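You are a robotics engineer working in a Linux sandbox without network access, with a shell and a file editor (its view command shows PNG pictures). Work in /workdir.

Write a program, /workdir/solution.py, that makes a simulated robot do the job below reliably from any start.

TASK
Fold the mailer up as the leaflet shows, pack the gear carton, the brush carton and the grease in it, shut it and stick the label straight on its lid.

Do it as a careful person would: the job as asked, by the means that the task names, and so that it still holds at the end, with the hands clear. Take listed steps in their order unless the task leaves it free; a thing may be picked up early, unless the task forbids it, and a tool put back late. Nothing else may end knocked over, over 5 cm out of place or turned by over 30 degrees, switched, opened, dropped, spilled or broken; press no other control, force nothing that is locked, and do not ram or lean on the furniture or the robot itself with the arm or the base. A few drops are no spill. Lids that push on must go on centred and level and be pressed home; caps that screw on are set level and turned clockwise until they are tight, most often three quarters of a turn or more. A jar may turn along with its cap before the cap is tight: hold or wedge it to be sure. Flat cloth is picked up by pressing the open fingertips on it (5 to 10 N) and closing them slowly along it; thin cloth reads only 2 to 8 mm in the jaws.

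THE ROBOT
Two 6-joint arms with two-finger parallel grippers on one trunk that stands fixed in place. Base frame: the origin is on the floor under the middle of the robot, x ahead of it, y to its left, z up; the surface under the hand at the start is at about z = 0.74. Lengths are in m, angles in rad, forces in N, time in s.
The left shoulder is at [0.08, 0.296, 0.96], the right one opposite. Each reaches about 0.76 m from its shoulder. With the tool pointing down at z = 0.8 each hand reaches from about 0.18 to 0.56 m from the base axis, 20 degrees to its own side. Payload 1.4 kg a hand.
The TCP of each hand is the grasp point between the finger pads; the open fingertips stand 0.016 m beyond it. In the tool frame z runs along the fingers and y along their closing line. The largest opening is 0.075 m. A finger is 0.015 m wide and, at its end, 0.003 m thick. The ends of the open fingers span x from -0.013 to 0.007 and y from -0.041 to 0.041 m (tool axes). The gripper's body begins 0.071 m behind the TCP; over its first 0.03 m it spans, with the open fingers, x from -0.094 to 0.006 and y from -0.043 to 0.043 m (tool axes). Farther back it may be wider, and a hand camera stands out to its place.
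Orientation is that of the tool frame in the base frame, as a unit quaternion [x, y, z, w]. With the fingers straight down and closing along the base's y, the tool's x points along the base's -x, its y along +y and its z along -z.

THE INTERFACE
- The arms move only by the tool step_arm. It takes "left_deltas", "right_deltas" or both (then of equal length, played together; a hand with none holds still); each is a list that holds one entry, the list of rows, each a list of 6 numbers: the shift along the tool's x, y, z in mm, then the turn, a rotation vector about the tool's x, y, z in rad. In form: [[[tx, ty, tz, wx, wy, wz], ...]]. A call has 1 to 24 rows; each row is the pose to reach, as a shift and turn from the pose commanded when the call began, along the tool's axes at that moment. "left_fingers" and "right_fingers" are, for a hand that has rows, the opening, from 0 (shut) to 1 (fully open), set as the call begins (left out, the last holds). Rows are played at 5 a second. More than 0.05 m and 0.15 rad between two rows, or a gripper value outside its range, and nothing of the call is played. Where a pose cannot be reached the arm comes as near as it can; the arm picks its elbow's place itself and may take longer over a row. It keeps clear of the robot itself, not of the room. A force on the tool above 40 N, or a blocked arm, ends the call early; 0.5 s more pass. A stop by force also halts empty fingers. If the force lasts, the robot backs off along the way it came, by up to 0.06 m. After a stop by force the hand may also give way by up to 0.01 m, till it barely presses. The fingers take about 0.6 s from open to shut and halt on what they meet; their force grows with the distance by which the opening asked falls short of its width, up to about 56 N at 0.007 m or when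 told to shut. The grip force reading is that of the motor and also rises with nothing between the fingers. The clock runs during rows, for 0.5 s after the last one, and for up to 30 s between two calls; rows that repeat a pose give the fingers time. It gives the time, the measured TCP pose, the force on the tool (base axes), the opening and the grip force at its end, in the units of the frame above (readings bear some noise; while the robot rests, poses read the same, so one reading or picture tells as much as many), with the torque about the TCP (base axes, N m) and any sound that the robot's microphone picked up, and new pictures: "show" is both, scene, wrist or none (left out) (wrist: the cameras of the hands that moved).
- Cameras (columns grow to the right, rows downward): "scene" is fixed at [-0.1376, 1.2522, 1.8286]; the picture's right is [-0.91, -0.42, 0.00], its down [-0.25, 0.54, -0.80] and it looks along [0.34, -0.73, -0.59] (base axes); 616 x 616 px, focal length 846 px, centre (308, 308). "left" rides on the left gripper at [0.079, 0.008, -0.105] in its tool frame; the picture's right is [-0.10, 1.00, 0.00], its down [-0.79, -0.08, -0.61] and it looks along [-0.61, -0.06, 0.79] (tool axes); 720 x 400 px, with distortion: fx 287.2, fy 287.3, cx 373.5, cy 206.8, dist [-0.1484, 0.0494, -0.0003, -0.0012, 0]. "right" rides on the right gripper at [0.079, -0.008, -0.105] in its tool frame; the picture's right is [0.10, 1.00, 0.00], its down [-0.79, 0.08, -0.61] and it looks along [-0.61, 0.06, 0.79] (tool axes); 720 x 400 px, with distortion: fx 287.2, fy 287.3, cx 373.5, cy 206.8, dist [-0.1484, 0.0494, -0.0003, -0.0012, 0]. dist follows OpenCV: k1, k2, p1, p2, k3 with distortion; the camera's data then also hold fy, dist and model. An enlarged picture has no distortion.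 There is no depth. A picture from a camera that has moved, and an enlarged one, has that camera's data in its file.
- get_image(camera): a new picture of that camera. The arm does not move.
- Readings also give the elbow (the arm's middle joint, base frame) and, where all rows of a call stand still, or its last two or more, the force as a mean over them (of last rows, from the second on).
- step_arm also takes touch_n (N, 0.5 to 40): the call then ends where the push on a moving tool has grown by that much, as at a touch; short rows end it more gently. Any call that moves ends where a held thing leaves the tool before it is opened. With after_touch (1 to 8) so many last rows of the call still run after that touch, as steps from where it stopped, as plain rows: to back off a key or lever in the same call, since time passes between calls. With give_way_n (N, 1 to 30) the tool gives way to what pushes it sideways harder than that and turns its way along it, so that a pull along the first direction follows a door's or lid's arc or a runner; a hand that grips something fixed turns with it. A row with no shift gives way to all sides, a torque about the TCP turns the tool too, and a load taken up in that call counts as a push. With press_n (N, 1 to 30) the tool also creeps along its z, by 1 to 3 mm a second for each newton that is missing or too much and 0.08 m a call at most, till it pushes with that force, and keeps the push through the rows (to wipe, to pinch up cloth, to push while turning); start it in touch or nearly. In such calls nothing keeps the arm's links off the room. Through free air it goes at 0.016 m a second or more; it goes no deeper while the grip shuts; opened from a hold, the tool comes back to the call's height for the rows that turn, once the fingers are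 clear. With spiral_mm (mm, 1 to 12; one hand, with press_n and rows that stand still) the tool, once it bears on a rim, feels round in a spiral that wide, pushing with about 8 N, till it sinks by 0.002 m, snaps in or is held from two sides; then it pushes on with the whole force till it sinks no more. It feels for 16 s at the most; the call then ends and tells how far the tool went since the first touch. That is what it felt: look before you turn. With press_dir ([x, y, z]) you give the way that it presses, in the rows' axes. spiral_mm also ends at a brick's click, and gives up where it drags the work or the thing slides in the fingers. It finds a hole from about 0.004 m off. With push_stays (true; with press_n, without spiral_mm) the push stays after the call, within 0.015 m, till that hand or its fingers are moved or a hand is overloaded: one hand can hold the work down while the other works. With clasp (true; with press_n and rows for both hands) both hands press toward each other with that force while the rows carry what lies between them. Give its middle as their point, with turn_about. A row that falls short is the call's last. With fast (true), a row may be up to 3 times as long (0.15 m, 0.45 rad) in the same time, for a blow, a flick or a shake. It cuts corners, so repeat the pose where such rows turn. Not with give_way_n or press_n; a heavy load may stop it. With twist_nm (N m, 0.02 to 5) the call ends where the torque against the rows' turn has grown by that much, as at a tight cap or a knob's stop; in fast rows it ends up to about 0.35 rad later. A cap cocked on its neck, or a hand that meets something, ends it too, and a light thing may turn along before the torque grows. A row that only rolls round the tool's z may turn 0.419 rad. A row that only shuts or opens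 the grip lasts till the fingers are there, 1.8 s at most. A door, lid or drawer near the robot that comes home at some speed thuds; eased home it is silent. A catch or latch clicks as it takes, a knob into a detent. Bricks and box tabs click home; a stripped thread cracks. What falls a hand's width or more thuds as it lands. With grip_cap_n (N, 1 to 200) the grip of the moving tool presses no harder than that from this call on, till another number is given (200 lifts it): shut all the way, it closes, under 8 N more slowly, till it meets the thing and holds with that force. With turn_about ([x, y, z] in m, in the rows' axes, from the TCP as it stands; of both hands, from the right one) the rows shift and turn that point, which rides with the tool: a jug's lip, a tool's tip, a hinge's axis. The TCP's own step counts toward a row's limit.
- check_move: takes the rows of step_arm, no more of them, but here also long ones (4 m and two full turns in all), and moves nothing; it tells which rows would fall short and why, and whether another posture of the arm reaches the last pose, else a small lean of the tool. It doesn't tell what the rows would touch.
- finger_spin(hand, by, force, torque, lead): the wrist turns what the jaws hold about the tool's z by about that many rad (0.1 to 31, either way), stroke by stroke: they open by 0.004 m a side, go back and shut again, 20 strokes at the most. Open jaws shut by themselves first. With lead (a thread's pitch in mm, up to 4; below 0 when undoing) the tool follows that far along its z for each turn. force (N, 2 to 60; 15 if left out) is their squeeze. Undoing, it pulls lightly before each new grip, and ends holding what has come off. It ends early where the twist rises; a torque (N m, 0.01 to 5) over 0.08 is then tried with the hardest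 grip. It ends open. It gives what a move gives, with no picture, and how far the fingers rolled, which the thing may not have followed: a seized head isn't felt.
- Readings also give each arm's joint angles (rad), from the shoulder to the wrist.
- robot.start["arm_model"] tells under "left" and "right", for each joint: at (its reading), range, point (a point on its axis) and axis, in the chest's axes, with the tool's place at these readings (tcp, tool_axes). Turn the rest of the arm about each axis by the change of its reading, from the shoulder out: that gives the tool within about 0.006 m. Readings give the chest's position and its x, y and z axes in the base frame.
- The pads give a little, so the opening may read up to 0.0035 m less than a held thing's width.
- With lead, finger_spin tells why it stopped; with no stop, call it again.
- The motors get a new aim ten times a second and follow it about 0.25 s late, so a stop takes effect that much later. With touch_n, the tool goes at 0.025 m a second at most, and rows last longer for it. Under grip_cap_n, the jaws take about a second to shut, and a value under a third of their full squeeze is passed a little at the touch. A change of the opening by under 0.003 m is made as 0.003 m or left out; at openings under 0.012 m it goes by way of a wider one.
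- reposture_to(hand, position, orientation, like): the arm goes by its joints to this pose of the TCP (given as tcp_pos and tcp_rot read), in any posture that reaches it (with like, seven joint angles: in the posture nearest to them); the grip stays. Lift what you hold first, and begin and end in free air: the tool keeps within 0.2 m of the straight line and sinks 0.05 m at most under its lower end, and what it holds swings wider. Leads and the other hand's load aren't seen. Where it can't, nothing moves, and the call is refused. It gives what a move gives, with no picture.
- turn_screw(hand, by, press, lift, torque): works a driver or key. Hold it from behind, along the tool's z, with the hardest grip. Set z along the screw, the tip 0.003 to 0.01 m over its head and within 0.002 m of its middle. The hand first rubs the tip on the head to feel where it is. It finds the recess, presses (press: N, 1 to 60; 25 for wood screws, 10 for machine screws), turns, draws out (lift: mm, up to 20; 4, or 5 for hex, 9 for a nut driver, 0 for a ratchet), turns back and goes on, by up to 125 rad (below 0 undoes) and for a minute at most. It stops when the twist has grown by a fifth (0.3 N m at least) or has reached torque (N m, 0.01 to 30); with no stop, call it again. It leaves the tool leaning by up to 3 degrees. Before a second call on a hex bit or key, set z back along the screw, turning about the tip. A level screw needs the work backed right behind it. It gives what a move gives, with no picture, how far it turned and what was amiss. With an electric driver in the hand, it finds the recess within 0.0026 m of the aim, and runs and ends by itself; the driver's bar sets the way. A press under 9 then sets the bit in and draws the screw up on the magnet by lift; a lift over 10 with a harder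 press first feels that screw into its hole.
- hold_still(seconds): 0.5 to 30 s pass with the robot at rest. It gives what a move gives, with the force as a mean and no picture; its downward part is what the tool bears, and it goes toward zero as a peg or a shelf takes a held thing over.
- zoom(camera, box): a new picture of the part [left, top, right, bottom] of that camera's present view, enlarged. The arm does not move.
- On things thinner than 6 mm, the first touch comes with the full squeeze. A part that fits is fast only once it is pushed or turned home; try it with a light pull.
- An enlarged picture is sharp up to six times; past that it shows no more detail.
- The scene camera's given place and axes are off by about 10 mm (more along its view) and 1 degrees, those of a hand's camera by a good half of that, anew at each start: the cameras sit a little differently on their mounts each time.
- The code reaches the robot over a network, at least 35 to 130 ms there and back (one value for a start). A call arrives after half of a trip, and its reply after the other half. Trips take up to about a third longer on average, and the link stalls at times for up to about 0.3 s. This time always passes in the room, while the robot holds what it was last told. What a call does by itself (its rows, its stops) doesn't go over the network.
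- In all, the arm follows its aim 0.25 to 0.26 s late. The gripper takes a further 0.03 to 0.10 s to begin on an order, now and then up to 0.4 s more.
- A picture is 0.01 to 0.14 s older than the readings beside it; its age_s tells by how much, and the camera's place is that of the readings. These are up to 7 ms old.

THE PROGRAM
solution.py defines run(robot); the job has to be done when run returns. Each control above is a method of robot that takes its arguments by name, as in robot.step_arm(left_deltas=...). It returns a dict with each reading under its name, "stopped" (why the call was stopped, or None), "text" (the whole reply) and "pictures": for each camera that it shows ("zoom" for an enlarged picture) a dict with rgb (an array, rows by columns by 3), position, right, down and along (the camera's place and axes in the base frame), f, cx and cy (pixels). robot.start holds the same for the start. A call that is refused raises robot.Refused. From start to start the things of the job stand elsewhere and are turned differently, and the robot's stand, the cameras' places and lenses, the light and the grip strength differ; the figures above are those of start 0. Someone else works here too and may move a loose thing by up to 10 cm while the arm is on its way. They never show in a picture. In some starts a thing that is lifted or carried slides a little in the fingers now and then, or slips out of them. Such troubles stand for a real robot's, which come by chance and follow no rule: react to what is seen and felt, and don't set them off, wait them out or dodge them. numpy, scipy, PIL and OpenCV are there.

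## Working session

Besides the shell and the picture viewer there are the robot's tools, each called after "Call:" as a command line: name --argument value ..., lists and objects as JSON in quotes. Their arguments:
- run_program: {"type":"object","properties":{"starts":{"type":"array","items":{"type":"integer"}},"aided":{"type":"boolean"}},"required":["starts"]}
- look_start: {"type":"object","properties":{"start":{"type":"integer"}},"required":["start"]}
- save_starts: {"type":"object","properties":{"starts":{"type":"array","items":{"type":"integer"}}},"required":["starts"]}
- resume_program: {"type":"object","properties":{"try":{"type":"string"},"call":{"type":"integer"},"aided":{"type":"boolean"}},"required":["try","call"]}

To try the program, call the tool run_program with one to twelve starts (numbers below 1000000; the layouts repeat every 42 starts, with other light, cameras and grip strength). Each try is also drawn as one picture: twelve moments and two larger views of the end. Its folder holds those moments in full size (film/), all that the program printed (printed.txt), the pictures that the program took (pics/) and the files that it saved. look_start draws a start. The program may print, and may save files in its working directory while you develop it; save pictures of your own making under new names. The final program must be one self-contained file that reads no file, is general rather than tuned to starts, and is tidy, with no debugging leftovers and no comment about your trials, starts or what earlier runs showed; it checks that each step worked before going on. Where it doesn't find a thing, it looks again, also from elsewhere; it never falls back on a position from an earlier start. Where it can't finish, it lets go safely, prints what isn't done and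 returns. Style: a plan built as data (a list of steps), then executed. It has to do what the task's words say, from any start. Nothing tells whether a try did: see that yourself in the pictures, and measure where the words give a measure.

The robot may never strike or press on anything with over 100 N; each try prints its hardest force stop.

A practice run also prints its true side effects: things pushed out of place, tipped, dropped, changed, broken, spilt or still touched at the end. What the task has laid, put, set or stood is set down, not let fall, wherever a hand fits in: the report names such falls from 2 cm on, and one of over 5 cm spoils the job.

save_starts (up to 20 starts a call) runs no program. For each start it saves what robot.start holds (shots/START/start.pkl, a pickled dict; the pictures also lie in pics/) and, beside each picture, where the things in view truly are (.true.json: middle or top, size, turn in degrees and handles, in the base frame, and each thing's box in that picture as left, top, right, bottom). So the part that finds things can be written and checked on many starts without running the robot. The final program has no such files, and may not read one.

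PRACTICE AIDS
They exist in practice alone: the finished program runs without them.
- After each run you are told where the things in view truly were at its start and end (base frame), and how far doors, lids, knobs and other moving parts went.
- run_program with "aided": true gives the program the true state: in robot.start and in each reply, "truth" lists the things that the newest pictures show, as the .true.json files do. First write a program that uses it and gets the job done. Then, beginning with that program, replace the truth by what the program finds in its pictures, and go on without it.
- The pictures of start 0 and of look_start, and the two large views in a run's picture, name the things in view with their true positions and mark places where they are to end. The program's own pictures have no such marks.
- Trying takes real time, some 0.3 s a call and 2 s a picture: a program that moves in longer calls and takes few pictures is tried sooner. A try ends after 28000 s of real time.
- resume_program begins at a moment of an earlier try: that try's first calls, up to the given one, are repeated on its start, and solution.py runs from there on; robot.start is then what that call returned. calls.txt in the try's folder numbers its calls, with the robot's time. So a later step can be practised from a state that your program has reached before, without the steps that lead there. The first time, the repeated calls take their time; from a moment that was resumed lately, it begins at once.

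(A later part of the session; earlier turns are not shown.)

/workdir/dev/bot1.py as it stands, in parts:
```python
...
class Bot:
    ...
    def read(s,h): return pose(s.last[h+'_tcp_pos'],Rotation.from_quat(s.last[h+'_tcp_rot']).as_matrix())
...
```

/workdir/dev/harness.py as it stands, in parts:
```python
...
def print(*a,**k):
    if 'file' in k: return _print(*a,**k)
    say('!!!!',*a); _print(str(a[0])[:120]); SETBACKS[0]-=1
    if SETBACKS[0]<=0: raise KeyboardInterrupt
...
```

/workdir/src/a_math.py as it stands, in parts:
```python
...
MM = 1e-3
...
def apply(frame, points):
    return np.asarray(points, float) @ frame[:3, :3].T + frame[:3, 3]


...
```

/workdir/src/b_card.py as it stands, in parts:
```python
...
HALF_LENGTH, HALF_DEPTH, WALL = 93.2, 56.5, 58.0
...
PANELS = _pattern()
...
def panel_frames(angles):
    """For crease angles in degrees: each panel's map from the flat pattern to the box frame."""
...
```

View /workdir/runs/090_start36/film.png

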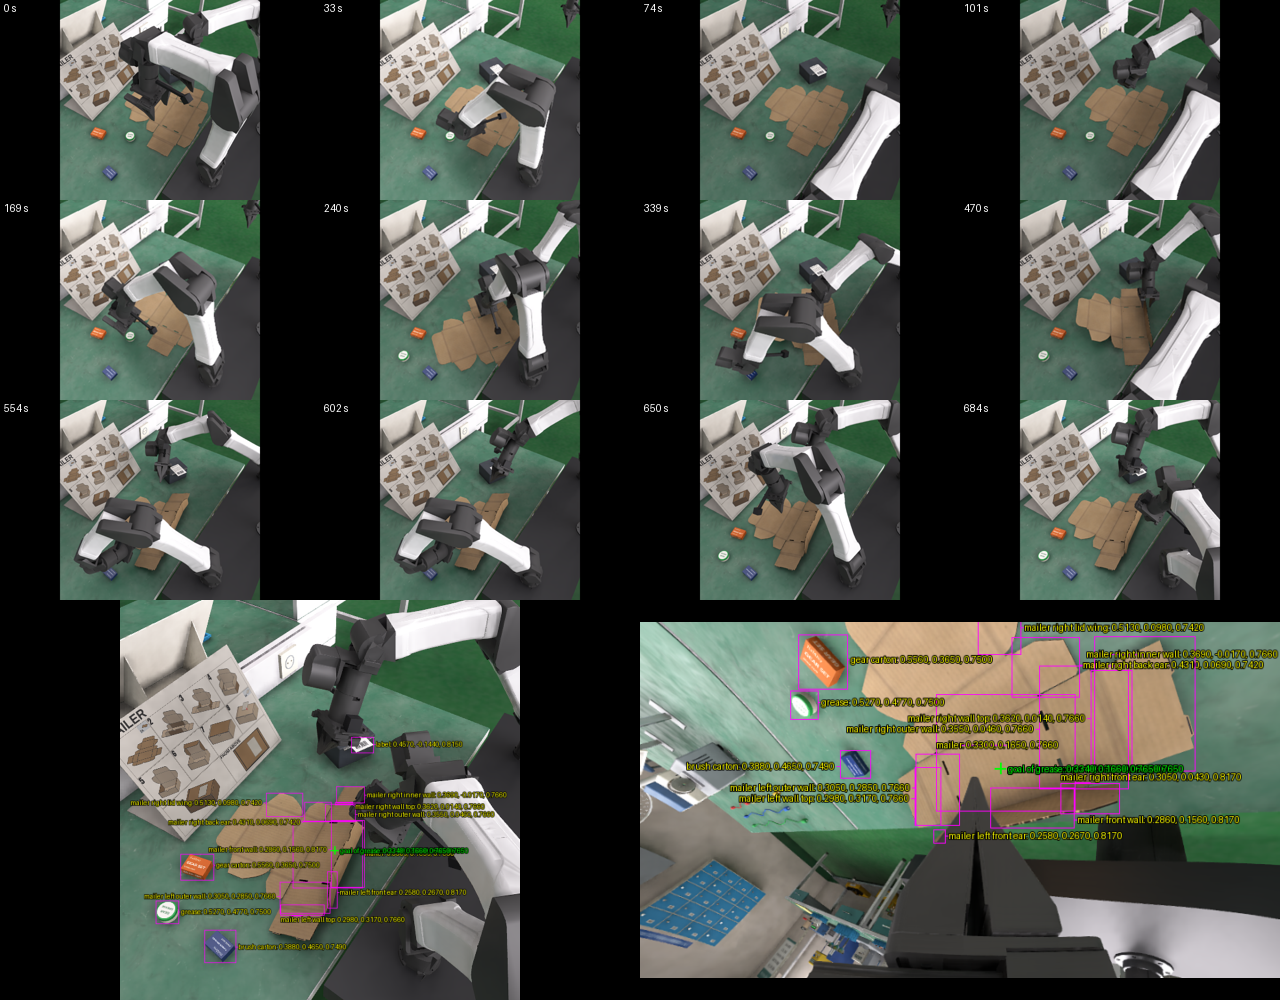

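```bash
cd /workdir; cat src/b_card.py | sed -n 1,75p; cat > /tmp/com.py <<'EOF'
import glob
exec(''.join(open(f).read() for f in sorted(glob.glob('/workdir/src/*.py'))))
def com(angles):
    F=panel_frames(angles); tot=0; m=np.zeros(3)
    for n,(*_,o) in PANELS.items():
        o=np.array(o,np.float32); M=cv2.moments(o); a=abs(M['m00']); c=np.array([M['m10']/M['m00'],M['m01']/M['m00'],0])*MM
        m+=a*apply(F[n],c); tot+=a
    return m/tot/MM
for front in (30,75,85,95):
    for back in (20,25,30,35,40):
        c=com({'front':front,'back':back}); d=HALF_DEPTH-c[1]
        print(front,back,c.round(1),'tips at',round(np.degrees(np.arctan2(d,c[2]+1.4)),1))
EOF
python3 /tmp/com.py; for d in runs/090_* runs/088_*; do echo -n "$(basename $d): "; awk '/^## lift the back/,/^## turn in the right ears/' $d/log.txt | grep -o 'tilt [0-9]*\|back=[0-9]*([0-9]*)\|front=[0-9]*([0-9]*)' | tr '\n' ' '; echo; done
```

```text
# ---------------------------------------------------------------- the mailer's cutting pattern
# Box frame: x to the box's right, y from its front to its back, z up, origin in the middle of the floor panel.

CARD = 2.8 * MM
HALF_LENGTH, HALF_DEPTH, WALL = 93.2, 56.5, 58.0


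def _mirror(points, sx=1, sy=1):
    points = [(sx * x, sy * y) for x, y in points]
    return points if sx * sy > 0 else points[::-1]


def _symmetric(right_half):
    return right_half + _mirror(right_half, sx=-1)


def _pattern():
    """name: (parent, point on the crease, crease axis, outline), in mm, outlines anticlockwise."""
    notch = [(9.3 * np.sin(a), -113.9 + 9.3 * np.cos(a)) for a in np.linspace(0.15, np.pi / 2, 5)]
    ear = [(90, 59.4), (136.8, 59.4), (141, 63.6), (141, 96.4), (116.6, 110.3), (90, 112)]
    outer = [(93.2, -56.5), (97.5, -57.5), (151.3, -57.5), (151.3, 57.5), (97.5, 57.5), (93.2, 56.5)]
    top = [(151.3, -53.5), (158.1, -53.2), (158.1, 53.2), (151.3, 53.5)]
    tabs = [(212.3, -50.5), (212.3, -40.2), (215.2, -38.5), (215.2, -20.5), (212.3, -18.6)]
    inner = [(158.1, -53.2)] + tabs + _mirror(tabs, sy=-1) + [(158.1, 53.2)]
    wing = [(82.2, 117.1), (89.2, 118.2), (97.9, 122), (106.3, 128.4), (114.5, 137.8), (122.6, 149.2),
            (130.5, 163.1), (130.5, 199.9), (82.2, 217.3)]
    tuck = [(77.2, 224.2), (77.2, 253.2), (75.8, 261.9), (70.8, 269.4), (63.7, 274.1), (54.5, 275.5)]
    panels = {
        "floor": (None, None, None, _symmetric([(93.2, -56.5), (93.2, 56.5)])),
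        "front": ("floor", (0, -56.5), (-1, 0), _symmetric(notch + [(90, -113.9), (90, -56.5)])),
        "back": ("floor", (0, 56.5), (1, 0), _symmetric([(90, 56.5), (90, 114.5)])),
        "lid": ("back", (0, 114.5), (1, 0), _symmetric([(82.2, 114.5), (82.2, 224.2)])),
        "tuck": ("lid", (0, 224.2), (1, 0), _symmetric(tuck)),
    }
    for s, side in ((1, "right"), (-1, "left")):
        axis = (0, -s)
        panels[side + " front ear"] = ("front", (90 * s, 0), axis, _mirror(ear, s, -1))
        panels[side + " back ear"] = ("back", (90 * s, 0), axis, _mirror(ear, s))
        panels[side + " outer"] = ("floor", (93.2 * s, 0), axis, _mirror(outer, s))
        panels[side + " top"] = (side + " outer", (151.3 * s, 0), axis, _mirror(top, s))
        panels[side + " inner"] = (side + " top", (158.1 * s, 0), axis, _mirror(inner, s))
        panels[side + " wing"] = ("lid", (82.2 * s, 0), axis, _mirror(wing, s))
    return panels


PANELS = _pattern()
CREASES = [name for name in PANELS if name != "floor"]
SLOTS = [_mirror([(83.8, 17.8), (88.3, 17.8), (88.3, 41.3), (83.8, 41.3)], sx, sy)
         for sx in (1, -1) for sy in (1, -1)]


def panel_frames(angles):
    """For crease angles in degrees: each panel's map from the flat pattern to the box frame."""
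    frames = {"floor": np.eye(4)}
    for name in CREASES:
        parent, point, axis, _ = PANELS[name]
        fold = hinge(np.r_[point, 0] * MM, np.r_[axis, 0], np.radians(angles.get(name, 0.0)))
        frames[name] = frames[parent] @ fold
    return frames


def _inside(outline, points):
    """Which of these 2-D points lie within the polygon."""
    a = np.asarray(outline, float)
    b = np.roll(a, -1, 0)
    x, y = points[:, :1], points[:, 1:2]
    rise = np.where(b[:, 1] == a[:, 1], 1e-9, b[:, 1] - a[:, 1])
    crossing = ((a[:, 1] > y) != (b[:, 1] > y)) & (x < a[:, 0] + (y - a[:, 1]) * (b[:, 0] - a[:, 0]) / rise)
    return crossing.sum(1) % 2 == 1


def _edge_samples(outline, spacing):
    """Points along a polygon and their outward normals."""
30 20 [ 0.  54.3 16.7] tips at 7.0
30 25 [ 0.  52.8 20.2] tips at 9.7
30 30 [ 0.  51.1 23.5] tips at 12.3
30 35 [ 0.  49.1 26.7] tips at 14.8
30 40 [ 0.  46.8 29.7] tips at 17.4
75 20 [ 0.  56.6 18.5] tips at -0.2
75 25 [ 0.  55.1 21.9] tips at 3.3
75 30 [ 0.  53.4 25.3] tips at 6.6
75 35 [ 0.  51.4 28.5] tips at 9.7
75 40 [ 0.  49.1 31.4] tips at 12.7
85 20 [ 0.  57.2 18.6] tips at -2.1
85 25 [ 0.  55.8 22. ] tips at 1.7
85 30 [ 0.  54.1 25.4] tips at 5.2
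85 35 [ 0.  52.  28.6] tips at 8.5
85 40 [ 0.  49.7 31.6] tips at 11.6
95 20 [ 0.  57.9 18.6] tips at -4.0
95 25 [ 0.  56.5 22. ] tips at 0.1
95 30 [ 0.  54.7 25.4] tips at 3.8
95 35 [ 0.  52.7 28.6] tips at 7.2
95 40 [ 0.  50.4 31.6] tips at 10.5
090_start20: tilt 5 tilt 5 back=28(28) front=65(65) front=86(86) tilt 2 tilt 2 tilt 3 back=86(149) 
090_start36: tilt 5 tilt 5 back=28(27) front=29(29) front=64(65) front=85(85) tilt 15 tilt 25 front=90(78) front=90(78) front=90(78) front=90(78) front=90(78) back=26(25) front=90(78) back=26(25) front=90(78) back=26(25) front=90(78) back=26(25) front=90(78) back=26(25) front=90(78) back=26(25) front=90(78) back=26(25) front=90(78) back=26(25) front=90(78) back=26(25) 
090_start58: tilt 6 tilt 6 back=28(27) front=84(83) tilt 3 tilt 3 tilt 3 back=86(149) 
090_start60: tilt 5 tilt 5 back=28(27) tilt 1 tilt 1 front=82(82) tilt 2 tilt 2 tilt 3 back=86(149) 
090_start61: tilt 5 tilt 5 back=28(28) front=82(82) tilt 2 tilt 3 tilt 1 back=86(150) 
090_start64: tilt 6 tilt 6 back=27(27) front=81(82) tilt 2 tilt 2 tilt 1 back=85(149) 
090_start66: tilt 5 tilt 5 back=28(27) front=83(82) tilt 2 tilt 2 tilt 2 back=85(149) 
090_start69: tilt 5 tilt 5 back=28(27) front=83(82) tilt 2 tilt 2 tilt 3 back=85(85) 
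090_start70: tilt 6 tilt 6 back=28(27) front=84(84) tilt 3 tilt 2 tilt 3 back=85(85) 
090_start73: tilt 5 tilt 5 back=28(28) tilt 1 tilt 1 front=82(82) tilt 2 tilt 2 tilt 2 back=86(150) 
090_start75: tilt 5 tilt 5 back=28(27) front=82(82) tilt 2 tilt 2 tilt 3 back=86(149) 
090_start77: tilt 5 tilt 5 back=28(28) front=83(83) tilt 2 tilt 2 tilt 3 back=86(149) 
088_start1: tilt 5 tilt 5 back=28(27) front=82(82) tilt 2 tilt 2 tilt 2 back=85(85) 
088_start10: tilt 6 tilt 6 back=28(27) front=83(83) tilt 2 tilt 2 tilt 2 back=86(149) 
088_start15: tilt 5 tilt 5 back=28(27) front=82(81) tilt 2 tilt 2 tilt 2 back=87(149) 
088_start20: tilt 6 tilt 6 back=27(27) front=81(81) tilt 3 tilt 2 tilt 2 back=85(149) 
088_start21: tilt 6 tilt 6 back=27(27) front=83(83) tilt 2 tilt 2 tilt 3 back=86(150) 
088_start23: tilt 5 tilt 5 back=27(27) tilt 1 tilt 1 front=84(83) tilt 2 tilt 2 tilt 2 back=87(149) 
088_start26: tilt 6 tilt 5 back=28(27) front=84(82) tilt 2 tilt 2 tilt 3 back=85(85) 
088_start29: tilt 5 tilt 5 back=28(28) front=82(82) tilt 1 tilt 2 tilt 2 tilt 3 back=86(86) 
088_start30: tilt 1 tilt 1 tilt 6 tilt 6 back=28(27) front=81(82) tilt 3 tilt 2 tilt 3 back=84(149) 
088_start36: tilt 6 tilt 6 back=28(27) front=81(81) tilt 2 tilt 2 tilt 2 back=87(150) 
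088_start41: tilt 5 tilt 5 back=28(27) front=83(83) tilt 3 tilt 2 tilt 3 back=85(149) 
088_start7: tilt 5 tilt 5 back=28(27) front=83(82) tilt 2 tilt 2 tilt 3 back=86(85) 
```

```bash
cd /workdir; grep -h 'out of reach' runs/09*/log.txt runs/088*/log.txt | cut -c1-200; grep -B12 -A8 '^!!!!' runs/090_start60/log.txt | cut -c1-170; for s in 58 64; do echo == $s; grep -B12 -A22 '^!!!!' runs/090_start$s/log.txt | cut -c1-170; done; grep -A16 'route' runs/090_start36/log.txt | head -20; ls dev
```

```text
   >> 169 right hand out of reach, approached as far as the arm can: row 4 (row 4: the arm would meet the robot's body; short by 0
   >> 170 right hand out of reach, approached as far as the arm can: row 1 (row 1: the arm would meet the robot's body; short by 0
   >> 627 left hand out of reach, approached as far as the arm can: row 4 (row 4: the arm would meet the robot's body; short by 0.
   >> 628 left hand out of reach, approached as far as the arm can: row 1 (row 1: the arm would meet the robot's body; short by 0.
   >> 629 left hand out of reach, approached as far as the arm can: row 1 (row 1: the arm would meet the robot's body; short by 0.
   >> 630 left hand out of reach, approached as far as the arm can: row 1 (row 1: the arm would meet the robot's body; short by 0.
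   >> 631 left hand out of reach, approached as far as the arm can: row 1 (row 1: the arm would meet the robot's body; short by 0.
   >> 359 left hand out of reach, approached as far as the arm can: row 4 (row 4: the arm would meet the robot's body; short by 0.
   >> 371 left hand out of reach, approached as far as the arm can: row 4 (row 4: the arm would meet the robot's body; short by 0.
   >> 316 left hand out of reach, approached as far as the arm can: row 2 (row 2: the arm would meet the other arm; short by 0.003
  take L-1 Clasp 618
   measure [620, 621] [349 50 9] moved[-0.4 -0.3 0.1] 0.2s sc 198 ag 0.87 err[-0.6 0.4 -0.2] 
     . 623 L [-112 -5 21] m[2 4 1] F[1 1 -1] w0.0  box[0.4 -0.1 -0.1]
     . 623 R [110 -1 22] m[-1 1 0] F[-0 0 -0] w0.0  box[0.4 -0.1 -0.1]
     . 624 L [-95 -2 22] m[-2 2 0] F[3 -0 1] w0.0  box[-0.6 -0.3 0.2]
     . 624 R [94 1 23] m[4 -1 -1] F[-3 -0 1] w0.0  box[-0.6 -0.3 0.2]
  carry to [376 49 41] 624
     . 625 L [-76 -23 20] m[-1 -1 2] F[1 -1 6] w0.0  box[6.1 23.9 28.6]
     . 625 R [86 74 20] m[3 4 2] F[-3 -2 1] w0.0  box[6.1 23.9 28.6]
     . 626 L [-97 -1 20] m[-1 1 2] F[2 -0 3] w0.0  box[-1.3 -4.0 -2.6]
     . 626 R [93 -3 21] m[5 3 1] F[-4 0 1] w0.0  box[-1.3 -4.0 -2.6]
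   >> 627 left hand out of reach, approached as far as the arm can: row 4 (row 4: the arm would meet the robot's body; short by 0.
!!!! Setback at 'stick the label on': the left hand fell short of its path
  let go 627
   >> 628 left hand out of reach, approached as far as the arm can: row 1 (row 1: the arm would meet the robot's body; short by 0.
   >> 629 left hand out of reach, approached as far as the arm can: row 1 (row 1: the arm would meet the robot's body; short by 0.
   >> 630 left hand out of reach, approached as far as the arm can: row 1 (row 1: the arm would meet the robot's body; short by 0.
   >> 631 left hand out of reach, approached as far as the arm can: row 1 (row 1: the arm would meet the robot's body; short by 0.
   desync left [5 -9 6 17 0 -1]
   measure [638, 639] [373 48 38] moved[-1.6 -3.3 -2.3] 0.3s sc 274 ag 0.87 err[0.1 1.2 0.5] 
  do label  R-1 - try 0 639
== 58
     . 435 L [13 -82 34] m[4 2 3] F[-0 -0 1] w2.6  box[60.9 -19.6 7.3]
     . 436 L [-56 -59 34] m[4 2 3] F[-1 -0 -6] w2.6  box[-0.6 -3.1 -0.1]
   measure [438, 439, 440] [392 68 41] moved[-0.5 -2.1 0.2] 0.3s sc 250 ag 0.85 err[-0.1 0.8 0.4] 
     . 441 L [-56 -55 34] m[4 1 3] F[-0 -0 1] w2.6  box[0.1 -0.8 -0.4]
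     . 442 L [-55 -55 34] m[4 1 3] F[-0 -0 1] w27.5  box[0.1 -0.8 -0.4]
     . 443 L [-54 -54 114] m[3 0 3] F[-0 -0 2] w27.5  box[0.1 -0.8 -0.4]
  do gear carton  L-1 - try 0 443
     . 446 L [-151 322 77] m[0 0 -0] F[0 0 -0] w74.9  box[0.1 -0.7 -0.2]
   notice gear carton 447 [535 394 100] [0.8 2.1 -179.7]
     . 448 L [-151 322 41] m[1 0 0] F[0 -0 0] w74.9  box[0.1 -0.7 -0.2]
     . 449 L [-151 321 5] m[1 1 1] F[0 -0 1] w74.9  box[0.1 -0.7 -0.2]
     . 450 L [-152 321 3] m[2 1 3] F[0 -0 1] w0.0  box[0.1 -0.7 -0.2]
!!!! Setback at 'pack the three items': the left hand has no proper grip
  let go 450
   measure [456, 457] [392 68 41] moved[0.1 0.0 0.1] 0.2s sc 205 ag 0.91 err[0.0 0.7 0.3] 
   notice gear carton 459 False 
   notice gear carton 461 [541 306 101] [1.3 1.9 179.8]
  do gear carton  L-1 - try 0 461
     . 463 L [-80 269 75] m[-1 -0 1] F[0 -0 0] w74.9  box[-0.2 -0.9 -0.1]
   notice gear carton 464 [541 307 101] [0.9 1.5 179.8]
     . 465 L [-81 268 41] m[1 2 0] F[0 -0 0] w74.9  box[-0.2 -0.9 -0.1]
     . 466 L [-82 268 6] m[1 1 1] F[0 -0 0] w74.9  box[-0.0 -0.7 -0.3]
     . 467 L [-82 268 2] m[1 1 4] F[-0 -0 1] w55.4  box[-0.0 -0.7 -0.3]
     . 468 L [-82 268 38] m[1 1 4] F[0 -0 1] w55.4  box[-0.2 -0.9 -0.1]
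   measure [472, 473] [393 68 41] moved[-0.0 0.1 0.0] 0.1s sc 95 ag 0.81 err[-0.0 0.9 0.3] 
     . 474 L [44 -5 18] m[4 1 6] F[-0 -0 2] w55.4  box[-0.0 -0.9 -0.3]
     . 475 L [41 -5 5] m[8 1 4] F[0 -0 0] w55.4  box[-0.0 -0.9 -0.3]
     . 476 L [44 -5 5] m[5 1 4] F[-0 -0 2] w63.4  box[-0.1 -1.6 0.2]
     . 477 L [45 -4 76] m[4 -0 5] F[-1 -0 2] w63.4  box[-0.1 -1.6 0.2]
   located gear carton True [42 -5 12] 0
  do brush carton  L-1 - try 0 479
     . 483 L [-213 362 76] m[2 1 1] F[0 -0 0] w74.9  box[-0.3 -1.6 -0.2]
   notice brush carton 484 [525 468 95] [0.6 1.0 -179.7]
     . 485 L [-214 364 42] m[2 0 -1] F[0 -0 -0] w74.9  box[-0.3 -1.6 -0.2]
     . 486 L [-215 364 8] m[3 0 -2] F[0 -0 -0] w74.9  box[-0.3 -1.6 -0.2]
== 64
   measure [434, 435] [391 92 47] moved[-0.6 0.4 0.3] 0.2s sc 90 ag 0.79 err[0.3 -0.7 -0.1] 
     . 436 L [47 -6 20] m[2 2 4] F[0 0 1] w55.7  box[-0.3 0.7 0.1]
     . 437 L [42 -7 8] m[7 3 1] F[1 0 -1] w55.7  box[-0.3 0.7 0.1]
     . 438 L [46 -5 7] m[3 1 2] F[0 -0 1] w63.5 li=99 box[-0.5 -0.5 0.1]
     . 439 L [48 -5 79] m[1 1 2] F[-0 -0 1] w63.6  box[-0.5 -0.5 0.1]
   located gear carton True [43 -6 12] 0
  do brush carton  L-1 - try 0 441
     . 444 L [-232 96 76] m[-0 1 1] F[0 0 0] w74.9  box[-0.6 -0.5 0.2]
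   notice brush carton 445 [288 322 136] [-2.0 -1.6 -0.0]
     . 446 L [-233 97 41] m[1 0 0] F[0 0 -0] w74.9  box[-0.6 -0.5 0.2]
     . 447 L [-233 95 7] m[1 2 -1] F[1 0 -2] w74.9  box[-0.6 -0.5 0.2]
     . 448 L [-234 94 6] m[2 3 0] F[0 0 -1] w0.0  box[-0.6 -0.5 0.2]
!!!! Setback at 'pack the three items': the left hand has no proper grip
  let go 448
   measure [454, 455] [390 91 47] moved[-0.5 -2.0 0.3] 0.2s sc 179 ag 0.81 err[0.1 -1.5 0.1] 
   notice brush carton 457 [350 348 134] [-1.4 -1.0 -0.5]
  do brush carton  L-1 - try 0 457
     . 459 L [-204 162 76] m[0 0 0] F[0 0 -0] w74.9  box[-0.1 1.5 -0.1]
   notice brush carton 460 [350 348 135] [-1.6 -1.3 -0.0]
     . 461 L [-203 162 40] m[-1 -0 1] F[0 0 -0] w74.9  box[-0.1 1.5 -0.1]
     . 462 L [-205 161 5] m[1 2 1] F[0 0 0] w74.9  box[-0.1 1.5 -0.1]
     . 463 L [-206 160 4] m[2 2 2] F[0 0 1] w49.6  box[-0.1 1.5 -0.1]
     . 464 L [-204 161 41] m[-0 1 0] F[0 0 -0] w49.6  box[-0.1 1.5 -0.1]
   measure [467, 468] [391 91 47] moved[0.6 0.7 -0.0] 0.2s sc 112 ag 0.83 err[0.7 -0.8 0.1] 
     . 469 L [-0 -5 22] m[1 1 2] F[0 0 0] w49.6  box[-0.7 0.8 -0.1]
     . 470 L [-2 -5 8] m[3 1 1] F[1 0 -1] w49.6  box[-0.7 0.7 -0.2]
     . 471 L [-3 -5 6] m[4 1 3] F[0 0 1] w57.6  box[-0.7 0.7 -0.2]
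     . 472 L [-0 -5 77] m[1 1 4] F[-0 -0 2] w57.6  box[-0.7 0.8 -0.1]
   located brush carton True [-0 -5 11] 0
  do grease  L-1 - try 0 474
     . 478 L [67 221 74] m[1 2 2] F[0 0 0] w73.9  box[-0.6 0.9 -0.3]
   notice grease 479 [592 209 174] [-0.5 1.5 -39.5]
     . 480 L [66 222 39] m[2 2 2] F[-0 -0 1] w73.9  box[-0.6 0.9 -0.3]
     . 481 L [67 220 5] m[1 3 1] F[-1 -0 1] w73.9  box[-0.6 0.9 -0.3]
     . 482 L [66 220 2] m[2 4 4] F[-0 -0 1] w40.7  box[-0.6 0.9 -0.3]
   route 46.8s from [324 67 6]
        lift the front wall            R+1 Bridge [304 147 59] 20 ['R+1 Bridge 8']
        lift the back wall             L-1 Bridge [324 107 36] 19 ['R+1 Bridge 4']
        raise the front wall           R+1 Pin [324 107 36] 19 
        raise the back wall            L-1 Pin [344 167 14] 22 ['L-1 WallPinch 4']
        turn in the right ears         R+1 WallPinch [344 187 -1] 23 ['R+1 WallPinch 3']
        turn in the left ears          L-1 WallPinch [424 147 36] 19 ['L-1 WallPinch 6']
        roll and lock the left wall    L-1 WallPinch [384 147 -1] 23 ['L-1 WallPinch 6']
        roll and lock the right wall   R+1 WallPinch [364 247 6] 20 ['R+1 WallPinch 6']
        pack the three items           L-1 - [344 127 44] 24 ['L-1 WallPinch 7']
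        turn in the lid's right wing   R+1 TuckPinch [364 87 6] 38 ['L-1 WallPinch 6']
        turn in the lid's left wing    L-1 TuckPinch [364 87 6] 34 
        lower the lid                  R+1 - [364 87 6] 53 
        tuck the flap in               R+1 Backstop [364 87 6] 31 
        press the lid home             L-1 - [364 87 6] 45 
        stick the label on             R+1 - [384 67 51] 12 ['L-1 Clasp 8']
  take R+1 Bridge 79
base0.py
bot1.py
build.sh
cache
cal1.pkl
calx.pkl
coll.pkl
coll.py
coll2.pkl
coll3.pkl
data.py
dry.py
e1.py
e1_old.py
e2.py
e3.py
e4.py
e_tilt.py
feas.py
fitt.py
frames.pkl
geo.py
harness.py
job.py
k0.py
kin.py
l.sh
last.sh
lay.py
leaf.pkl
lib.py
lib0.py
lk.sh
mont.py
outl.py
rect.py
rooms.py
survey.py
t1.py
t10.py
t12.py
t13.py
t14.py
t15.py
t16.py
t17.py
t18.py
t19.py
t2.py
t20.py
t21.py
t22.py
t23.py
t3.py
t30.py
t31.py
t32.py
t33.py
t4.py
t40.py
t41.py
t42.py
t5.py
t50.py
t51.py
t6.py
t7.py
t8.py
t9.py
tops.py
truth.py
vis0.py
x_label.py
x_lock.py
x_lock2.py
x_oldtuck.py
x_tuck.py
```

```bash
cd /workdir; cat src/e_body.py; sed -n '168,171p' runs/090_start36/calls.txt | cut -c1-600; grep -B22 -A14 'press_lid_moves.*try 1' runs/090_start20/log.txt | cut -c1-170;  grep -B12 -A3 'front_moves.*try 1' runs/090_start20/log.txt | cut -c1-170
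```

```text
# ---------------------------------------------------------------- the arms' bulk, for many postures at once
# Link axes are those of the level posture: x along the link, y to the left, z up. Balls are (x, y, z, radius) in mm.

LEVEL = np.array([0, 0, np.pi / 2, 0, np.pi / 2, 0])
LEAST_ELBOW = 0.55
LEVEL_TOOL = np.array([[0.0, 0, 1], [0, 1, 0], [-1, 0, 0]])
FOREARM = np.array([(0, y, 0, 42) for y in (-12, 12)] + [(x, 0, 60, 42) for x in (30, 80, 130)]
                   + [(175, 0, 60, 40), (210, 0, 60, 36)] + [(245, y, 60, 35) for y in (-12, 12)]) * MM
WRIST = np.array([(35, 0, 40, 28), (74, 0, 50, 31), (74, 0, 75, 31), (74, 0, 0, 33)]) * MM
PALM = np.array([(-44, 0, z, 32) for z in (-130, -157)]
                + [(x, y, -100, 17) for x in (-82, -56, -30, -4) for y in (-31, 0, 31)]
                + [(82, 0, -122, 22), (20, 0, -133, 10), (45, 0, -133, 10)]) * MM
FINGER = np.array([(0, 0, -4, 4), (-10, 0, -14, 5), (3, 0, -14, 5), (-26, 2, -30, 7), (-12, 2, -30, 7), (2, 2, -30, 7),
                   (-42, 5, -48, 10), (-20, 5, -48, 10), (0, 5, -48, 10),
                   (-82, 10, -72, 14), (-56, 10, -70, 14), (-30, 10, -70, 14), (-4, 10, -70, 14)]) * MM
UPPER_ARM = np.array([(0, 0, z, 40) for z in np.linspace(-40, 220, 6)]) * MM
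ARM_BALLS = len(FOREARM) + len(WRIST)


def turns(axis, angles):
    """Rotation matrices about one of the three axes."""
    out = np.zeros(np.shape(angles) + (3, 3))
    i, j = (axis + 1) % 3, (axis + 2) % 3
    out[..., axis, axis] = 1
    out[..., i, i] = out[..., j, j] = np.cos(angles)
    out[..., j, i] = np.sin(angles)
    out[..., i, j] = -out[..., j, i]
    return out


def flat_poses(places):
    """Box frames on the bench from rows of x, y and heading."""
    places = np.asarray(places, float)
    out = np.zeros(places.shape[:-1] + (4, 4))
    out[..., :3, :3], out[..., :2, 3], out[..., 2:, 3] = turns(2, places[..., 2]), places[..., :2], (BENCH + CARD / 2, 1)
    return out


def hand_balls(width):
    finger = FINGER + [0, width / 2, 0, 0]
    return np.vstack([PALM, finger, finger * [1, -1, 1, 1]])


def placed(balls, origin, axes):
    """Balls of a link in the base frame, for many poses of the link."""
    out = np.empty((len(origin), len(balls), 4), np.float32)
    out[..., :3], out[..., 3] = balls[:, :3] @ axes.swapaxes(1, 2) + origin[:, None], balls[:, 3]
    return out


class Linkage:
    """An arm's kinematics in closed form. Places in the arm's upright plane are complex: out + i up.
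    Stray is how far the arm as a whole stands off its place."""
    stray = np.eye(4)

    def __init__(self, chain):
        tool, points, axes = chain.forward(LEVEL)
        self.signs = np.round([axes[0, 2], 1, 1, 1, axes[4, 2], axes[5, 0]])
        self.foot, self.low, self.high = points[0, :2], chain.low.copy(), chain.high
        self.low[2] = LEAST_ELBOW
        plane = points[:, 0] - self.foot[0] + 1j * points[:, 2]
        self.shoulder, self.upper, self.fore = plane[1], plane[2] - plane[1], plane[3] - plane[2]
        self.neck = plane[4].real - plane[3].real
        self.wrist = apply(inverse(tool @ TIP), [points[4, 0], points[5, 1], points[5, 2]])

    def joints(self, tips):
        """Joint angles for fingertip poses; nan where they are too far."""
        tips = inverse(self.stray) @ tips
        wrist = tips[:, :3, :3] @ self.wrist + tips[:, :3, 3]
        out = wrist[:, :2] - self.foot
        swing = np.arctan2(out[:, 1], out[:, 0])
        rest = turns(2, -swing) @ tips[:, :3, :3] @ LEVEL_TOOL.T
        dip = wrap(np.arctan2(-rest[:, 2, 0], rest[:, 0, 0]) - 1) + 1
        goal = np.hypot(*out.T) + 1j * wrist[:, 2] - self.neck * np.exp(-1j * dip) - self.shoulder
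        cosine = (abs(goal) ** 2 - abs(self.upper) ** 2 - abs(self.fore) ** 2) / (2 * abs(self.upper * self.fore))
        elbow = np.arccos(np.where(abs(cosine) < 0.96, cosine, np.nan)) + np.angle(self.fore / self.upper)
        lift = np.angle(self.upper + self.fore * np.exp(-1j * elbow)) - np.angle(goal)
        return LEVEL + self.signs * np.c_[swing, lift, elbow, dip - lift - elbow, np.arcsin(rest[:, 1, 0].clip(-1, 1)),
                                          np.arctan2(-rest[:, 1, 2], rest[:, 1, 1])]

    def links(self, q):
        """Origins and axes of the upper arm, forearm, wrist and fingertips."""
        swing, lift, elbow, bend, tilt, roll = ((q - LEVEL) * self.signs).T
        plane = turns(2, swing)
        dips = np.cumsum([lift, elbow, bend], 0)
        steps = [self.shoulder + 0 * lift] + [link * np.exp(-1j * dip) for link, dip in zip((self.upper, self.fore, self.neck), dips)]
        origins = [plane[:, :, 0] * at.real[:, None] + np.c_[np.tile(self.foot, (len(q), 1)), at.imag]
                   for at in np.cumsum(steps, 0)]
        axes = [plane @ turns(1, dip) for dip in dips]
        axes.append(axes[2] @ turns(2, tilt) @ turns(0, roll) @ LEVEL_TOOL)
        origins[3] = origins[3] - axes[3] @ self.wrist
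        return [(apply(self.stray, origin), self.stray[:3, :3] @ rotation) for origin, rotation in zip(origins, axes)]

    def tips(self, q):
        out = np.tile(np.eye(4), (len(q), 1, 1))
        out[:, :3, 3], out[:, :3, :3] = self.links(q)[3]
        return out

    def balls(self, q, hand, whole=False):
        """The arm with this hand as balls in the base frame: forearm and wrist first."""
        upper, fore, wrist, tip = self.links(q)
        parts = [placed(FOREARM, *fore), placed(WRIST, *wrist), placed(hand, *tip)]
        return np.concatenate(parts + ([placed(UPPER_ARM, *upper)] if whole else []), 1)

    def leeway(self, q):
        return np.nan_to_num(np.minimum(q - self.low, self.high - q).min(-1), nan=-1.0)


class Block:
    """A box-shaped obstacle."""

    def __init__(self, frame, low, high):
        self.frame, self.half = frame @ pose((np.array(low) + high) / 2), (np.array(high) - low) / 2

    @property
    def top(self):
        return self.frame[2, 3] + np.abs(self.frame[2, :3]) @ self.half

    def distances(self, points):
        """Signed distances of points, given as three rows."""
        back = inverse(self.frame).astype(np.float32)
        out = np.abs(back[:3, :3] @ points + back[:3, 3:]) - self.half.astype(np.float32)[:, None]
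        inside = np.minimum(out.max(0), 0)
        np.maximum(out, 0, out=out)
        return np.sqrt(np.einsum("ij,ij->j", out, out)) + inside


def least_gaps(blocks, balls):
    """For each set of balls, the least gap to these blocks."""
    points = np.ascontiguousarray(balls[..., :3].reshape(-1, 3).T, np.float32)
    least = np.ones(points.shape[1], np.float32)
    for block in blocks:
        np.minimum(least, block.distances(points), out=least)
    return (least.reshape(balls.shape[:2]) - balls[..., 3]).min(1)


def ball_gaps(a, b):
    """For each pair of sets of balls, the least gap between them."""
    squares = (a[..., :3] ** 2).sum(-1)[:, :, None] + (b[..., :3] ** 2).sum(-1)[:, None] - 2 * a[..., :3] @ b[..., :3].swapaxes(1, 2)
    return (np.sqrt(np.abs(squares)) - a[:, :, None, 3] - b[:, None, :, 3]).min((1, 2))


def balls_hide(balls, eyes, points):
    """For each eye with its set of balls, which points lie behind a ball."""
    rays, centres = points - eyes[:, None], balls[..., :3] - eyes[:, None]
    lengths = (rays ** 2).sum(-1)[..., None]
    along = rays @ centres.swapaxes(1, 2)
    share = (along / lengths).clip(0, 1)
    return ((centres ** 2).sum(-1)[:, None] - 2 * share * along + share ** 2 * lengths < balls[:, None, :, 3] ** 2).any(-1)


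TRUNK = [Block(np.eye(4), (-0.1, -0.43, 0.795), (0.17, 0.43, 0.853)),
         Block(np.eye(4), (-0.09, -0.05, 0.85), (0.03, 0.05, 1.8)),
         Block(np.eye(4), (0.0, 0.245, 0.85), (0.125, 0.355, 1.02)),
         Block(np.eye(4), (0.0, -0.355, 0.85), (0.125, -0.245, 1.02))]
168 379.2 s step_arm
169 380.6 s step_arm
170 381.4 s step_arm
171 382.3 s step_arm
     . 670 R [0 86 32] m[-0 -1 -2] F[-1 -2 -1] w42.1  box[0.7 -0.9 -0.7]
     . 671 L [-10 -21 80] m[2 1 2] F[-0 1 -2] w52.0 tuck=116 lid=63 box[0.9 -1.0 -0.9]
     . 671 R [0 86 33] m[-0 -1 -3] F[-0 -2 -1] w42.1  box[0.9 -1.0 -0.9]
     . 672 L [-10 -23 73] m[1 -0 1] F[-0 0 -4] w50.6 lid=72 box[0.9 -1.3 -1.0]
     . 672 R [0 86 33] m[-0 -1 -3] F[-1 -1 -1] w42.1  box[0.9 -1.3 -1.0]
     . 673 L [-11 -26 69] m[3 -1 4] F[-1 -1 -2] w58.0 lid=78 tuck=102 box[0.9 -1.3 -1.0]
     . 673 R [0 86 32] m[-0 -1 -2] F[-1 -1 -1] w42.3  box[0.9 -1.3 -1.0]
     . 674 L [-10 -25 68] m[2 -7 2] F[-1 -2 -1] w70.2 tuck=100 box[0.9 -1.7 -0.8]
     . 674 R [1 86 32] m[-1 -1 -2] F[-0 -0 -0] w42.3  box[0.9 -1.7 -0.8]
     . 675 L [-8 -28 69] m[-1 -5 1] F[-1 -2 2] w69.9  box[0.9 -1.7 -0.8]
     . 675 R [-0 87 31] m[0 -2 -1] F[-0 -0 -0] w42.3  box[0.9 -1.7 -0.8]
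     . 676 L [-9 -45 128] m[1 3 3] F[-1 -0 2] w69.9 lid=76 box[0.9 -1.6 -1.1]
   measure [678, 679, 680] [367 -20 4] moved[0.7 -2.1 -0.8] 1.3s sc 136 ag 0.75 err[-0.3 -0.5 -0.1] lid=91(76) tuck=86(100) rw=10(91)
## press the lid home | call 680 t 1454 pics 174 cpu 186 real 2361
     . 681 R [150 98 120] m[-0 2 -0] F[0 -0 0] w42.3  box[0.1 0.4 0.1]
  do press_lid_moves  L-1 - try 0 681
   measure [683, 684] [368 -21 4] moved[0.6 0.2 0.1] 0.4s sc 149 ag 0.83 err[0.5 -0.3 0.0] lid=92(76) tuck=85(100) rw=0(91)
     . 685 L [3 -46 82] m[-3 8 4] F[-1 0 1] w0.0 li=99 box[-0.1 5.6 0.6]
     . 686 L [-5 -49 61] m[5 11 1] F[3 3 -7] w0.0  box[0.0 6.9 0.5]
     . 687 L [-5 -49 61] m[5 10 1] F[3 3 -9] w0.0  box[0.0 6.9 0.5]
     . 689 L [1 -43 98] m[-1 5 4] F[-1 -1 2] w0.0 tuck=103 lid=70 box[1.1 8.6 0.6]
   measure [691, 692] [376 -21 5] moved[0.7 7.9 0.9] 1.4s sc 149 ag 0.76 err[-0.5 -0.9 0.4] lid=45(70) tuck=-0(103) rw=0(91)
  do press_lid_moves  L-1 - try 1 692
   measure [694, 695] [377 -20 5] moved[-0.4 1.0 0.1] 1.5s sc 130 ag 0.83 err[-0.8 0.1 0.2] lid=94(70) tuck=83(103) rw=6(91)
     . 696 L [-0 -0 149] m[0 1 2] F[-0 -0 1] w0.0  box[0.9 0.0 -0.3]
     . 698 L [-3 -41 59] m[3 3 3] F[0 0 -2] w0.0 tuck=88 lid=92 box[0.8 -0.1 -0.1]
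     . 699 L [-2 -41 59] m[2 3 3] F[-0 -1 -4] w0.0  box[0.8 -0.1 -0.1]
     . 701 L [-2 -41 100] m[2 3 3] F[-1 -1 1] w0.0  box[0.8 -0.1 -0.1]
   measure [703, 704] [376 -21 5] moved[0.4 -0.4 -0.0] 0.9s sc 195 ag 0.82 err[-0.5 -0.4 0.2] lid=107(92) tuck=70(88) rw=6(91)
## stick the label on | call 704 t 1501 pics 182 cpu 193 real 2417
  take L-1 Clasp 704
   measure [706, 707] [376 -21 4] moved[-0.3 -0.2 -0.1] 1.2s sc 112 ag 0.75 err[-0.7 -0.6 0.2] lid=87(92) rw=7(91)
     . 709 L [-110 -3 20] m[1 3 2] F[-0 -0 1] w0.0 ri=99 box[0.7 0.3 0.1]
     . 709 R [111 -1 21] m[-1 1 1] F[-0 0 0] w0.0  box[0.7 0.3 0.1]
     . 710 L [-94 -2 21] m[-3 2 1] F[3 -0 2] w0.0  box[0.7 0.6 0.4]
     . 710 R [95 -1 22] m[3 1 0] F[-3 0 0] w0.0  box[0.7 0.6 0.4]
  carry to [447 -3 34] 710
     . 186 L [-25 28 6] m[0 1 -0] F[0 0 -0] w44.4  box[-1.1 1.6 0.2]
     . 187 L [-26 29 6] m[1 -0 0] F[0 -0 -5] w44.4  box[-1.1 1.6 0.2]
     . 188 L [-26 30 6] m[1 -1 0] F[-0 -0 -10] w44.4  box[-1.1 1.6 0.2]
     . 189 L [-26 29 6] m[1 0 1] F[-0 -0 -15] w44.4  box[-1.1 1.6 0.2]
  do front_moves  R+1 Pin try 0 189
     . 192 R [45 -115 14] m[0 2 -1] F[-1 1 -3] w0.0  box[-1.1 1.4 -0.0]
     . 193 R [45 -94 28] m[0 -6 -5] F[-1 4 -2] w0.0 front=48 box[-1.0 1.6 0.2]
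     . 194 R [45 -88 36] m[-0 -3 -1] F[0 2 1] w0.0 front=58 box[-1.0 1.6 0.2]
     . 195 R [45 -74 44] m[-0 10 4] F[1 3 2] w0.0 front=76 box[-1.0 1.6 0.2]
     . 196 R [46 -51 25] m[-1 32 6] F[0 5 -3] w0.0 front=108 box[-1.0 1.6 0.2]
     . 201 R [46 -80 92] m[-1 0 1] F[0 -0 1] w0.0 front=65 box[-1.1 2.3 0.7]
   measure [203, 204, 205] [359 61 28] moved[-0.9 2.8 0.5] 0.6s sc 215 ag 0.94 err[0.2 0.4 -0.3] front=65(65)
  do front_moves  R+1 Pin try 1 205
     . 207 R [45 -94 39] m[0 2 0] F[-0 0 -1] w0.0  box[-0.2 -0.5 0.2]
     . 208 R [46 -66 49] m[-1 -11 -4] F[0 1 1] w0.0 front=84 box[-0.2 -0.5 0.2]
     . 209 R [46 -59 51] m[-1 -5 -2] F[-0 2 0] w0.0 front=92 box[-0.2 -0.5 0.2]
```

```bash
cd /workdir; cat dev/fitt.py | head -60; for d in runs/090_* runs/088_*; do echo -n "$(basename $d): "; awk '/^## tuck the flap/,/^## end/' $d/log.txt | grep measure | sed 's/.*err\[[^]]*\]//' | tr '\n' '|'; echo; done
```

```text
exec(open('/workdir/dev/data.py').read())
import time
def short(k): return ''.join(w[0] for w in k.split()) if ' ' in k else k
def sightings(r):
    balls=np.vstack(list(r['balls'].values())).astype(float)
    return [Sighting(view_of(v),balls,1.0 if v['camera'] not in r['holders'] or len(r['views'])==2 else 2.5) for v in r['views']]
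def err(r,f):
    D=inverse(r['tbox'])@f.flat; return np.r_[D[:2,3]*1e3,heading(D)/DEG]
def load_all(runs): return [r for run in runs for r in records(run) if r['kind']=='measure']
def show(r,f,path='/tmp/m.png'):
    ims=[]
    for s,o in zip(f.sightings,f.offsets):
        k=2; im=cv2.resize(s.view.rgb,None,fx=k,fy=k,interpolation=cv2.INTER_CUBIC)
        e=s.edges(f.box@nudge(o),panel_stack(f.angles),np.ones(len(EDGE_PANELS),bool)); _,_,vote=s.match(e,3)
        for u,v,ol in zip(e.pixels,vote,e.outline): cv2.circle(im,tuple(int(x) for x in (u+.5)*k),3 if ol else 2,(0,255,255) if v>0.05 else (255,0,0) if v<-0.05 else (255,255,0),-1)
        ims.append(im)
    if path: sheet(ims,3,path,400)
    return ims
def locked(r):
    a=r['tangles']; return [f'{s} {p}' for s in HANDS if a.get(s+' inner',0)>90 and a.get(s+' top',0)>76 for p in('outer','top','inner')]
def fit(r,mode,S=None):
    S=S or sightings(r); box,angles=r['box'],dict(r['angles']); rng=np.random.default_rng(r['n']); L=locked(r)
    angles.update({k:r['tangles'].get(k,90) for k in L})
    if mode=='wrong':
        for k in r['creases']:
            if k not in L: angles[k]=0 if r['tangles'].get(k,0)>45 else 90
        box=box@flat_pose(*rng.normal(size=2)*0.003,rng.normal()*DEG)
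    if mode=='moved':
        a=rng.uniform(0,7); d=rng.uniform(0.015,0.1); box=box@flat_pose(d*np.cos(a),d*np.sin(a),rng.uniform(-20,20)*DEG)
    f=MailerFit(S,box,angles,r['creases'],L); f.first=f.agreement
    if f.agreement<0.68 or f.score<60: f=max([f]+[MailerFit(S,b,angles,r['creases'],L) for b in likely_places(S,box,angles)],key=lambda f:f.score); f.first=-1
    return f
def job(a):
    r,mode=a; t0=time.time(); f=fit(r,mode); e=err(r,f); seen={NAMES[k] for v in r['views'] for k in v['truth'] if k in NAMES}
    bad=' '.join(f'{short(k)}{"*"*(k in r["creases"])}={a:.0f}({r["tangles"][k]:.0f})' for k,a in f.angles.items() if k in seen and abs(a-r['tangles'][k])>(4 if k in('back','lid') else 7 if 'top' not in k and 'inner' not in k else 20))
    sup=min([f.support[k] for k in r['creases'] if 'top' not in k and 'inner' not in k]+[99]) if len(r['creases'])<5 else 99
    return dict(e=e,t=time.time()-t0,score=f.score,ag=f.agreement,sup=sup,text=f"{r['run'][-2:]} {r['n']} {e.round(1)} sc {f.score:.0f} ag {f.agreement:.2f} sup {sup:.0f} {'reloc' if f.first<0 else ''} {bad}",bad=bad)
if __name__=='__main__':
    from multiprocessing import Pool
    mode=sys.argv[1]; R=load_all(sys.argv[2:])
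    if mode=='wrong': R=[r for r in R if r['creases']]
    if mode=='moved': R=[r for r in R if not r['holders']][::2]
    O=Pool(2).map(job,[(r,mode) for r in R],1); E=np.array([o['e'] for o in O])
    for o in O:
        if o['bad'] or np.abs(o['e']*[1,1,3]).max()>3.5 or o["ag"]<0.68 or o['sup']<6: print(o['text'])
    print(len(O),'rms',np.sqrt((E**2).mean(0)),'time',np.mean([o['t'] for o in O]).round(2),'score',np.percentile([o['score'] for o in O],[0,5,50]),'ag',np.percentile([o['ag'] for o in O],[0,5,50]))
090_start20:  rw=6(91)| lid=36(37) tuck=74(72) rw=10(91)| lid=91(76) tuck=86(100) rw=10(91)| lid=92(76) tuck=85(100) rw=0(91)| lid=45(70) tuck=-0(103) rw=0(91)| lid=94(70) tuck=83(103) rw=6(91)| lid=107(92) tuck=70(88) rw=6(91)| lid=87(92) rw=7(91)| rw=114(91)| rw=114(91)| rw=113(91)| lid=90(91) rw=113(91)|
090_start36: 
090_start58:  | lid=36(37) tuck=72(73)| lid=78(77) tuck=99(100)| | lid=92(92) tuck=85(88)| | | | | lid=91(91)|
090_start60:  | lid=36(36) tuck=71(72)| lid=79(80) tuck=98(99)| | lid=90(92) tuck=87(88)| | | | | lid=87(91)|
090_start61:  | lid=36(37) tuck=73(75)| lid=72(72) tuck=105(102)| | lid=91(91) tuck=86(88)| front=95(89)| front=95(89)| front=95(89)| front=95(89)| front=95(89) lid=90(91)|
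090_start64:  | lid=38(39) tuck=71(73)| lid=79(79) tuck=98(99)| | lid=90(91) tuck=87(88)| | | | | lid=91(91)|
090_start66:  | lid=37(38) tuck=74(73)| lid=78(78) tuck=99(99)| | lid=90(91) tuck=87(88)| | | | | lid=91(91)|
090_start69:  | lid=36(37) tuck=75(74)| lid=77(77) tuck=100(100)| | lid=91(92) tuck=86(88)| | | | | lid=90(91)|
090_start70:  | lid=35(35) tuck=69(72)| lid=76(76) tuck=101(100)| | lid=91(91) tuck=86(88)| lid=91(91) tuck=86(88)| | | | | lid=91(91)|
090_start73:  | lid=37(38) tuck=76(74)| lid=73(73) tuck=104(102)| | lid=90(91) tuck=87(88)| | | | | lid=90(91)|
090_start75:  | lid=37(38) tuck=73(72)| lid=77(78) tuck=100(100)| | lid=90(92) tuck=87(88)| | | | | lid=92(91)|
090_start77:  | lid=36(36) tuck=73(73)| lid=75(75) tuck=102(101)| | lid=91(92) tuck=86(88)| | | tuck=83(88)| | lid=90(91)|
088_start1:  lw=95(90)| lid=37(37) tuck=74(72)| lid=79(80) tuck=97(98)| | lid=90(91) tuck=85(88)| | lw=95(90)| lw=95(90)| lw=95(90)| lid=90(91) lw=95(90)|
088_start10:  | lid=35(36) tuck=71(72)| lid=77(77) tuck=97(100)| | lid=90(92) tuck=83(88)| tuck=83(88)| tuck=84(88)| tuck=84(88)| tuck=75(88)| lid=92(91)|
088_start15:  | lid=37(38) tuck=75(73)| lid=80(79) tuck=105(99) lw=84(89)| tuck=106(99)| lid=90(92) tuck=84(88)| | lw=84(89)| lw=85(89)| | |!!!! Setback at 'stick the label on': stopped in row 2 (right hand): the force on the tool passed its limit at 40 N (the readings are from after the stop); the commanded pose is now the measured one|!!!! Stopped because stopped in row 2 (right hand): the force on the tool passed its limit at 40 N (the readings are from after the stop); the commanded pose is now the measured one. Not done: stick the label on.|
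088_start20:  | lid=37(38) tuck=74(72)| lid=79(79) tuck=71(99)| lid=91(82) tuck=84(97)| tuck=84(97)| lid=91(91) tuck=75(88) lw=85(89)| tuck=75(88) lw=85(89)| lid=91(91) tuck=79(88) lw=85(89)| lid=91(91) tuck=83(88)| tuck=83(88)|
088_start21:  | lid=36(37) tuck=74(72)| lid=77(77) tuck=92(100)| tuck=93(100)| lid=90(92) tuck=84(88) lw=85(89)| lw=85(89)| | | | lid=88(91)|
088_start23:  | lid=36(36) tuck=76(75) rw=98(88)| lid=39(39) tuck=76(75)| lid=38(39) tuck=75(75)| lid=39(39) tuck=77(76)| lid=38(39) tuck=77(76)| | lid=67(67) tuck=104(104)| | lid=91(91) tuck=85(88)| lid=90(91) tuck=85(88)| | | tuck=84(88)| tuck=82(90)| lid=90(91) tuck=83(88)|
088_start26:  | lid=37(38) tuck=74(72)| lid=79(79) tuck=94(99)| tuck=94(99)| lid=90(92) tuck=86(88)| | | | | lid=90(91)|
088_start29:  | lid=37(37) tuck=74(73) rw=52(89)| lid=67(68) tuck=105(104)| | lid=90(91) tuck=84(88)| tuck=119(88)| tuck=119(88)| tuck=119(88)| tuck=119(88)| lid=90(91) tuck=119(88)|
088_start30:  | lid=35(36) tuck=74(73)| lid=39(40) tuck=71(73)| | lid=79(79) tuck=94(99)| tuck=95(99)| lid=90(91) tuck=86(88)| | | rw=85(89)| rw=85(89)| lid=91(91) rw=85(89)|
088_start36: 
088_start41:  | lid=38(36) tuck=71(73)| lid=79(80) tuck=93(99)| tuck=93(99)| lid=92(92) tuck=84(88)| | | | | lid=90(91)|
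088_start7:  | lid=37(38) tuck=75(73)| lid=79(80) tuck=98(99)| | lid=91(92) tuck=85(88)| | | | | lid=90(91)|
```

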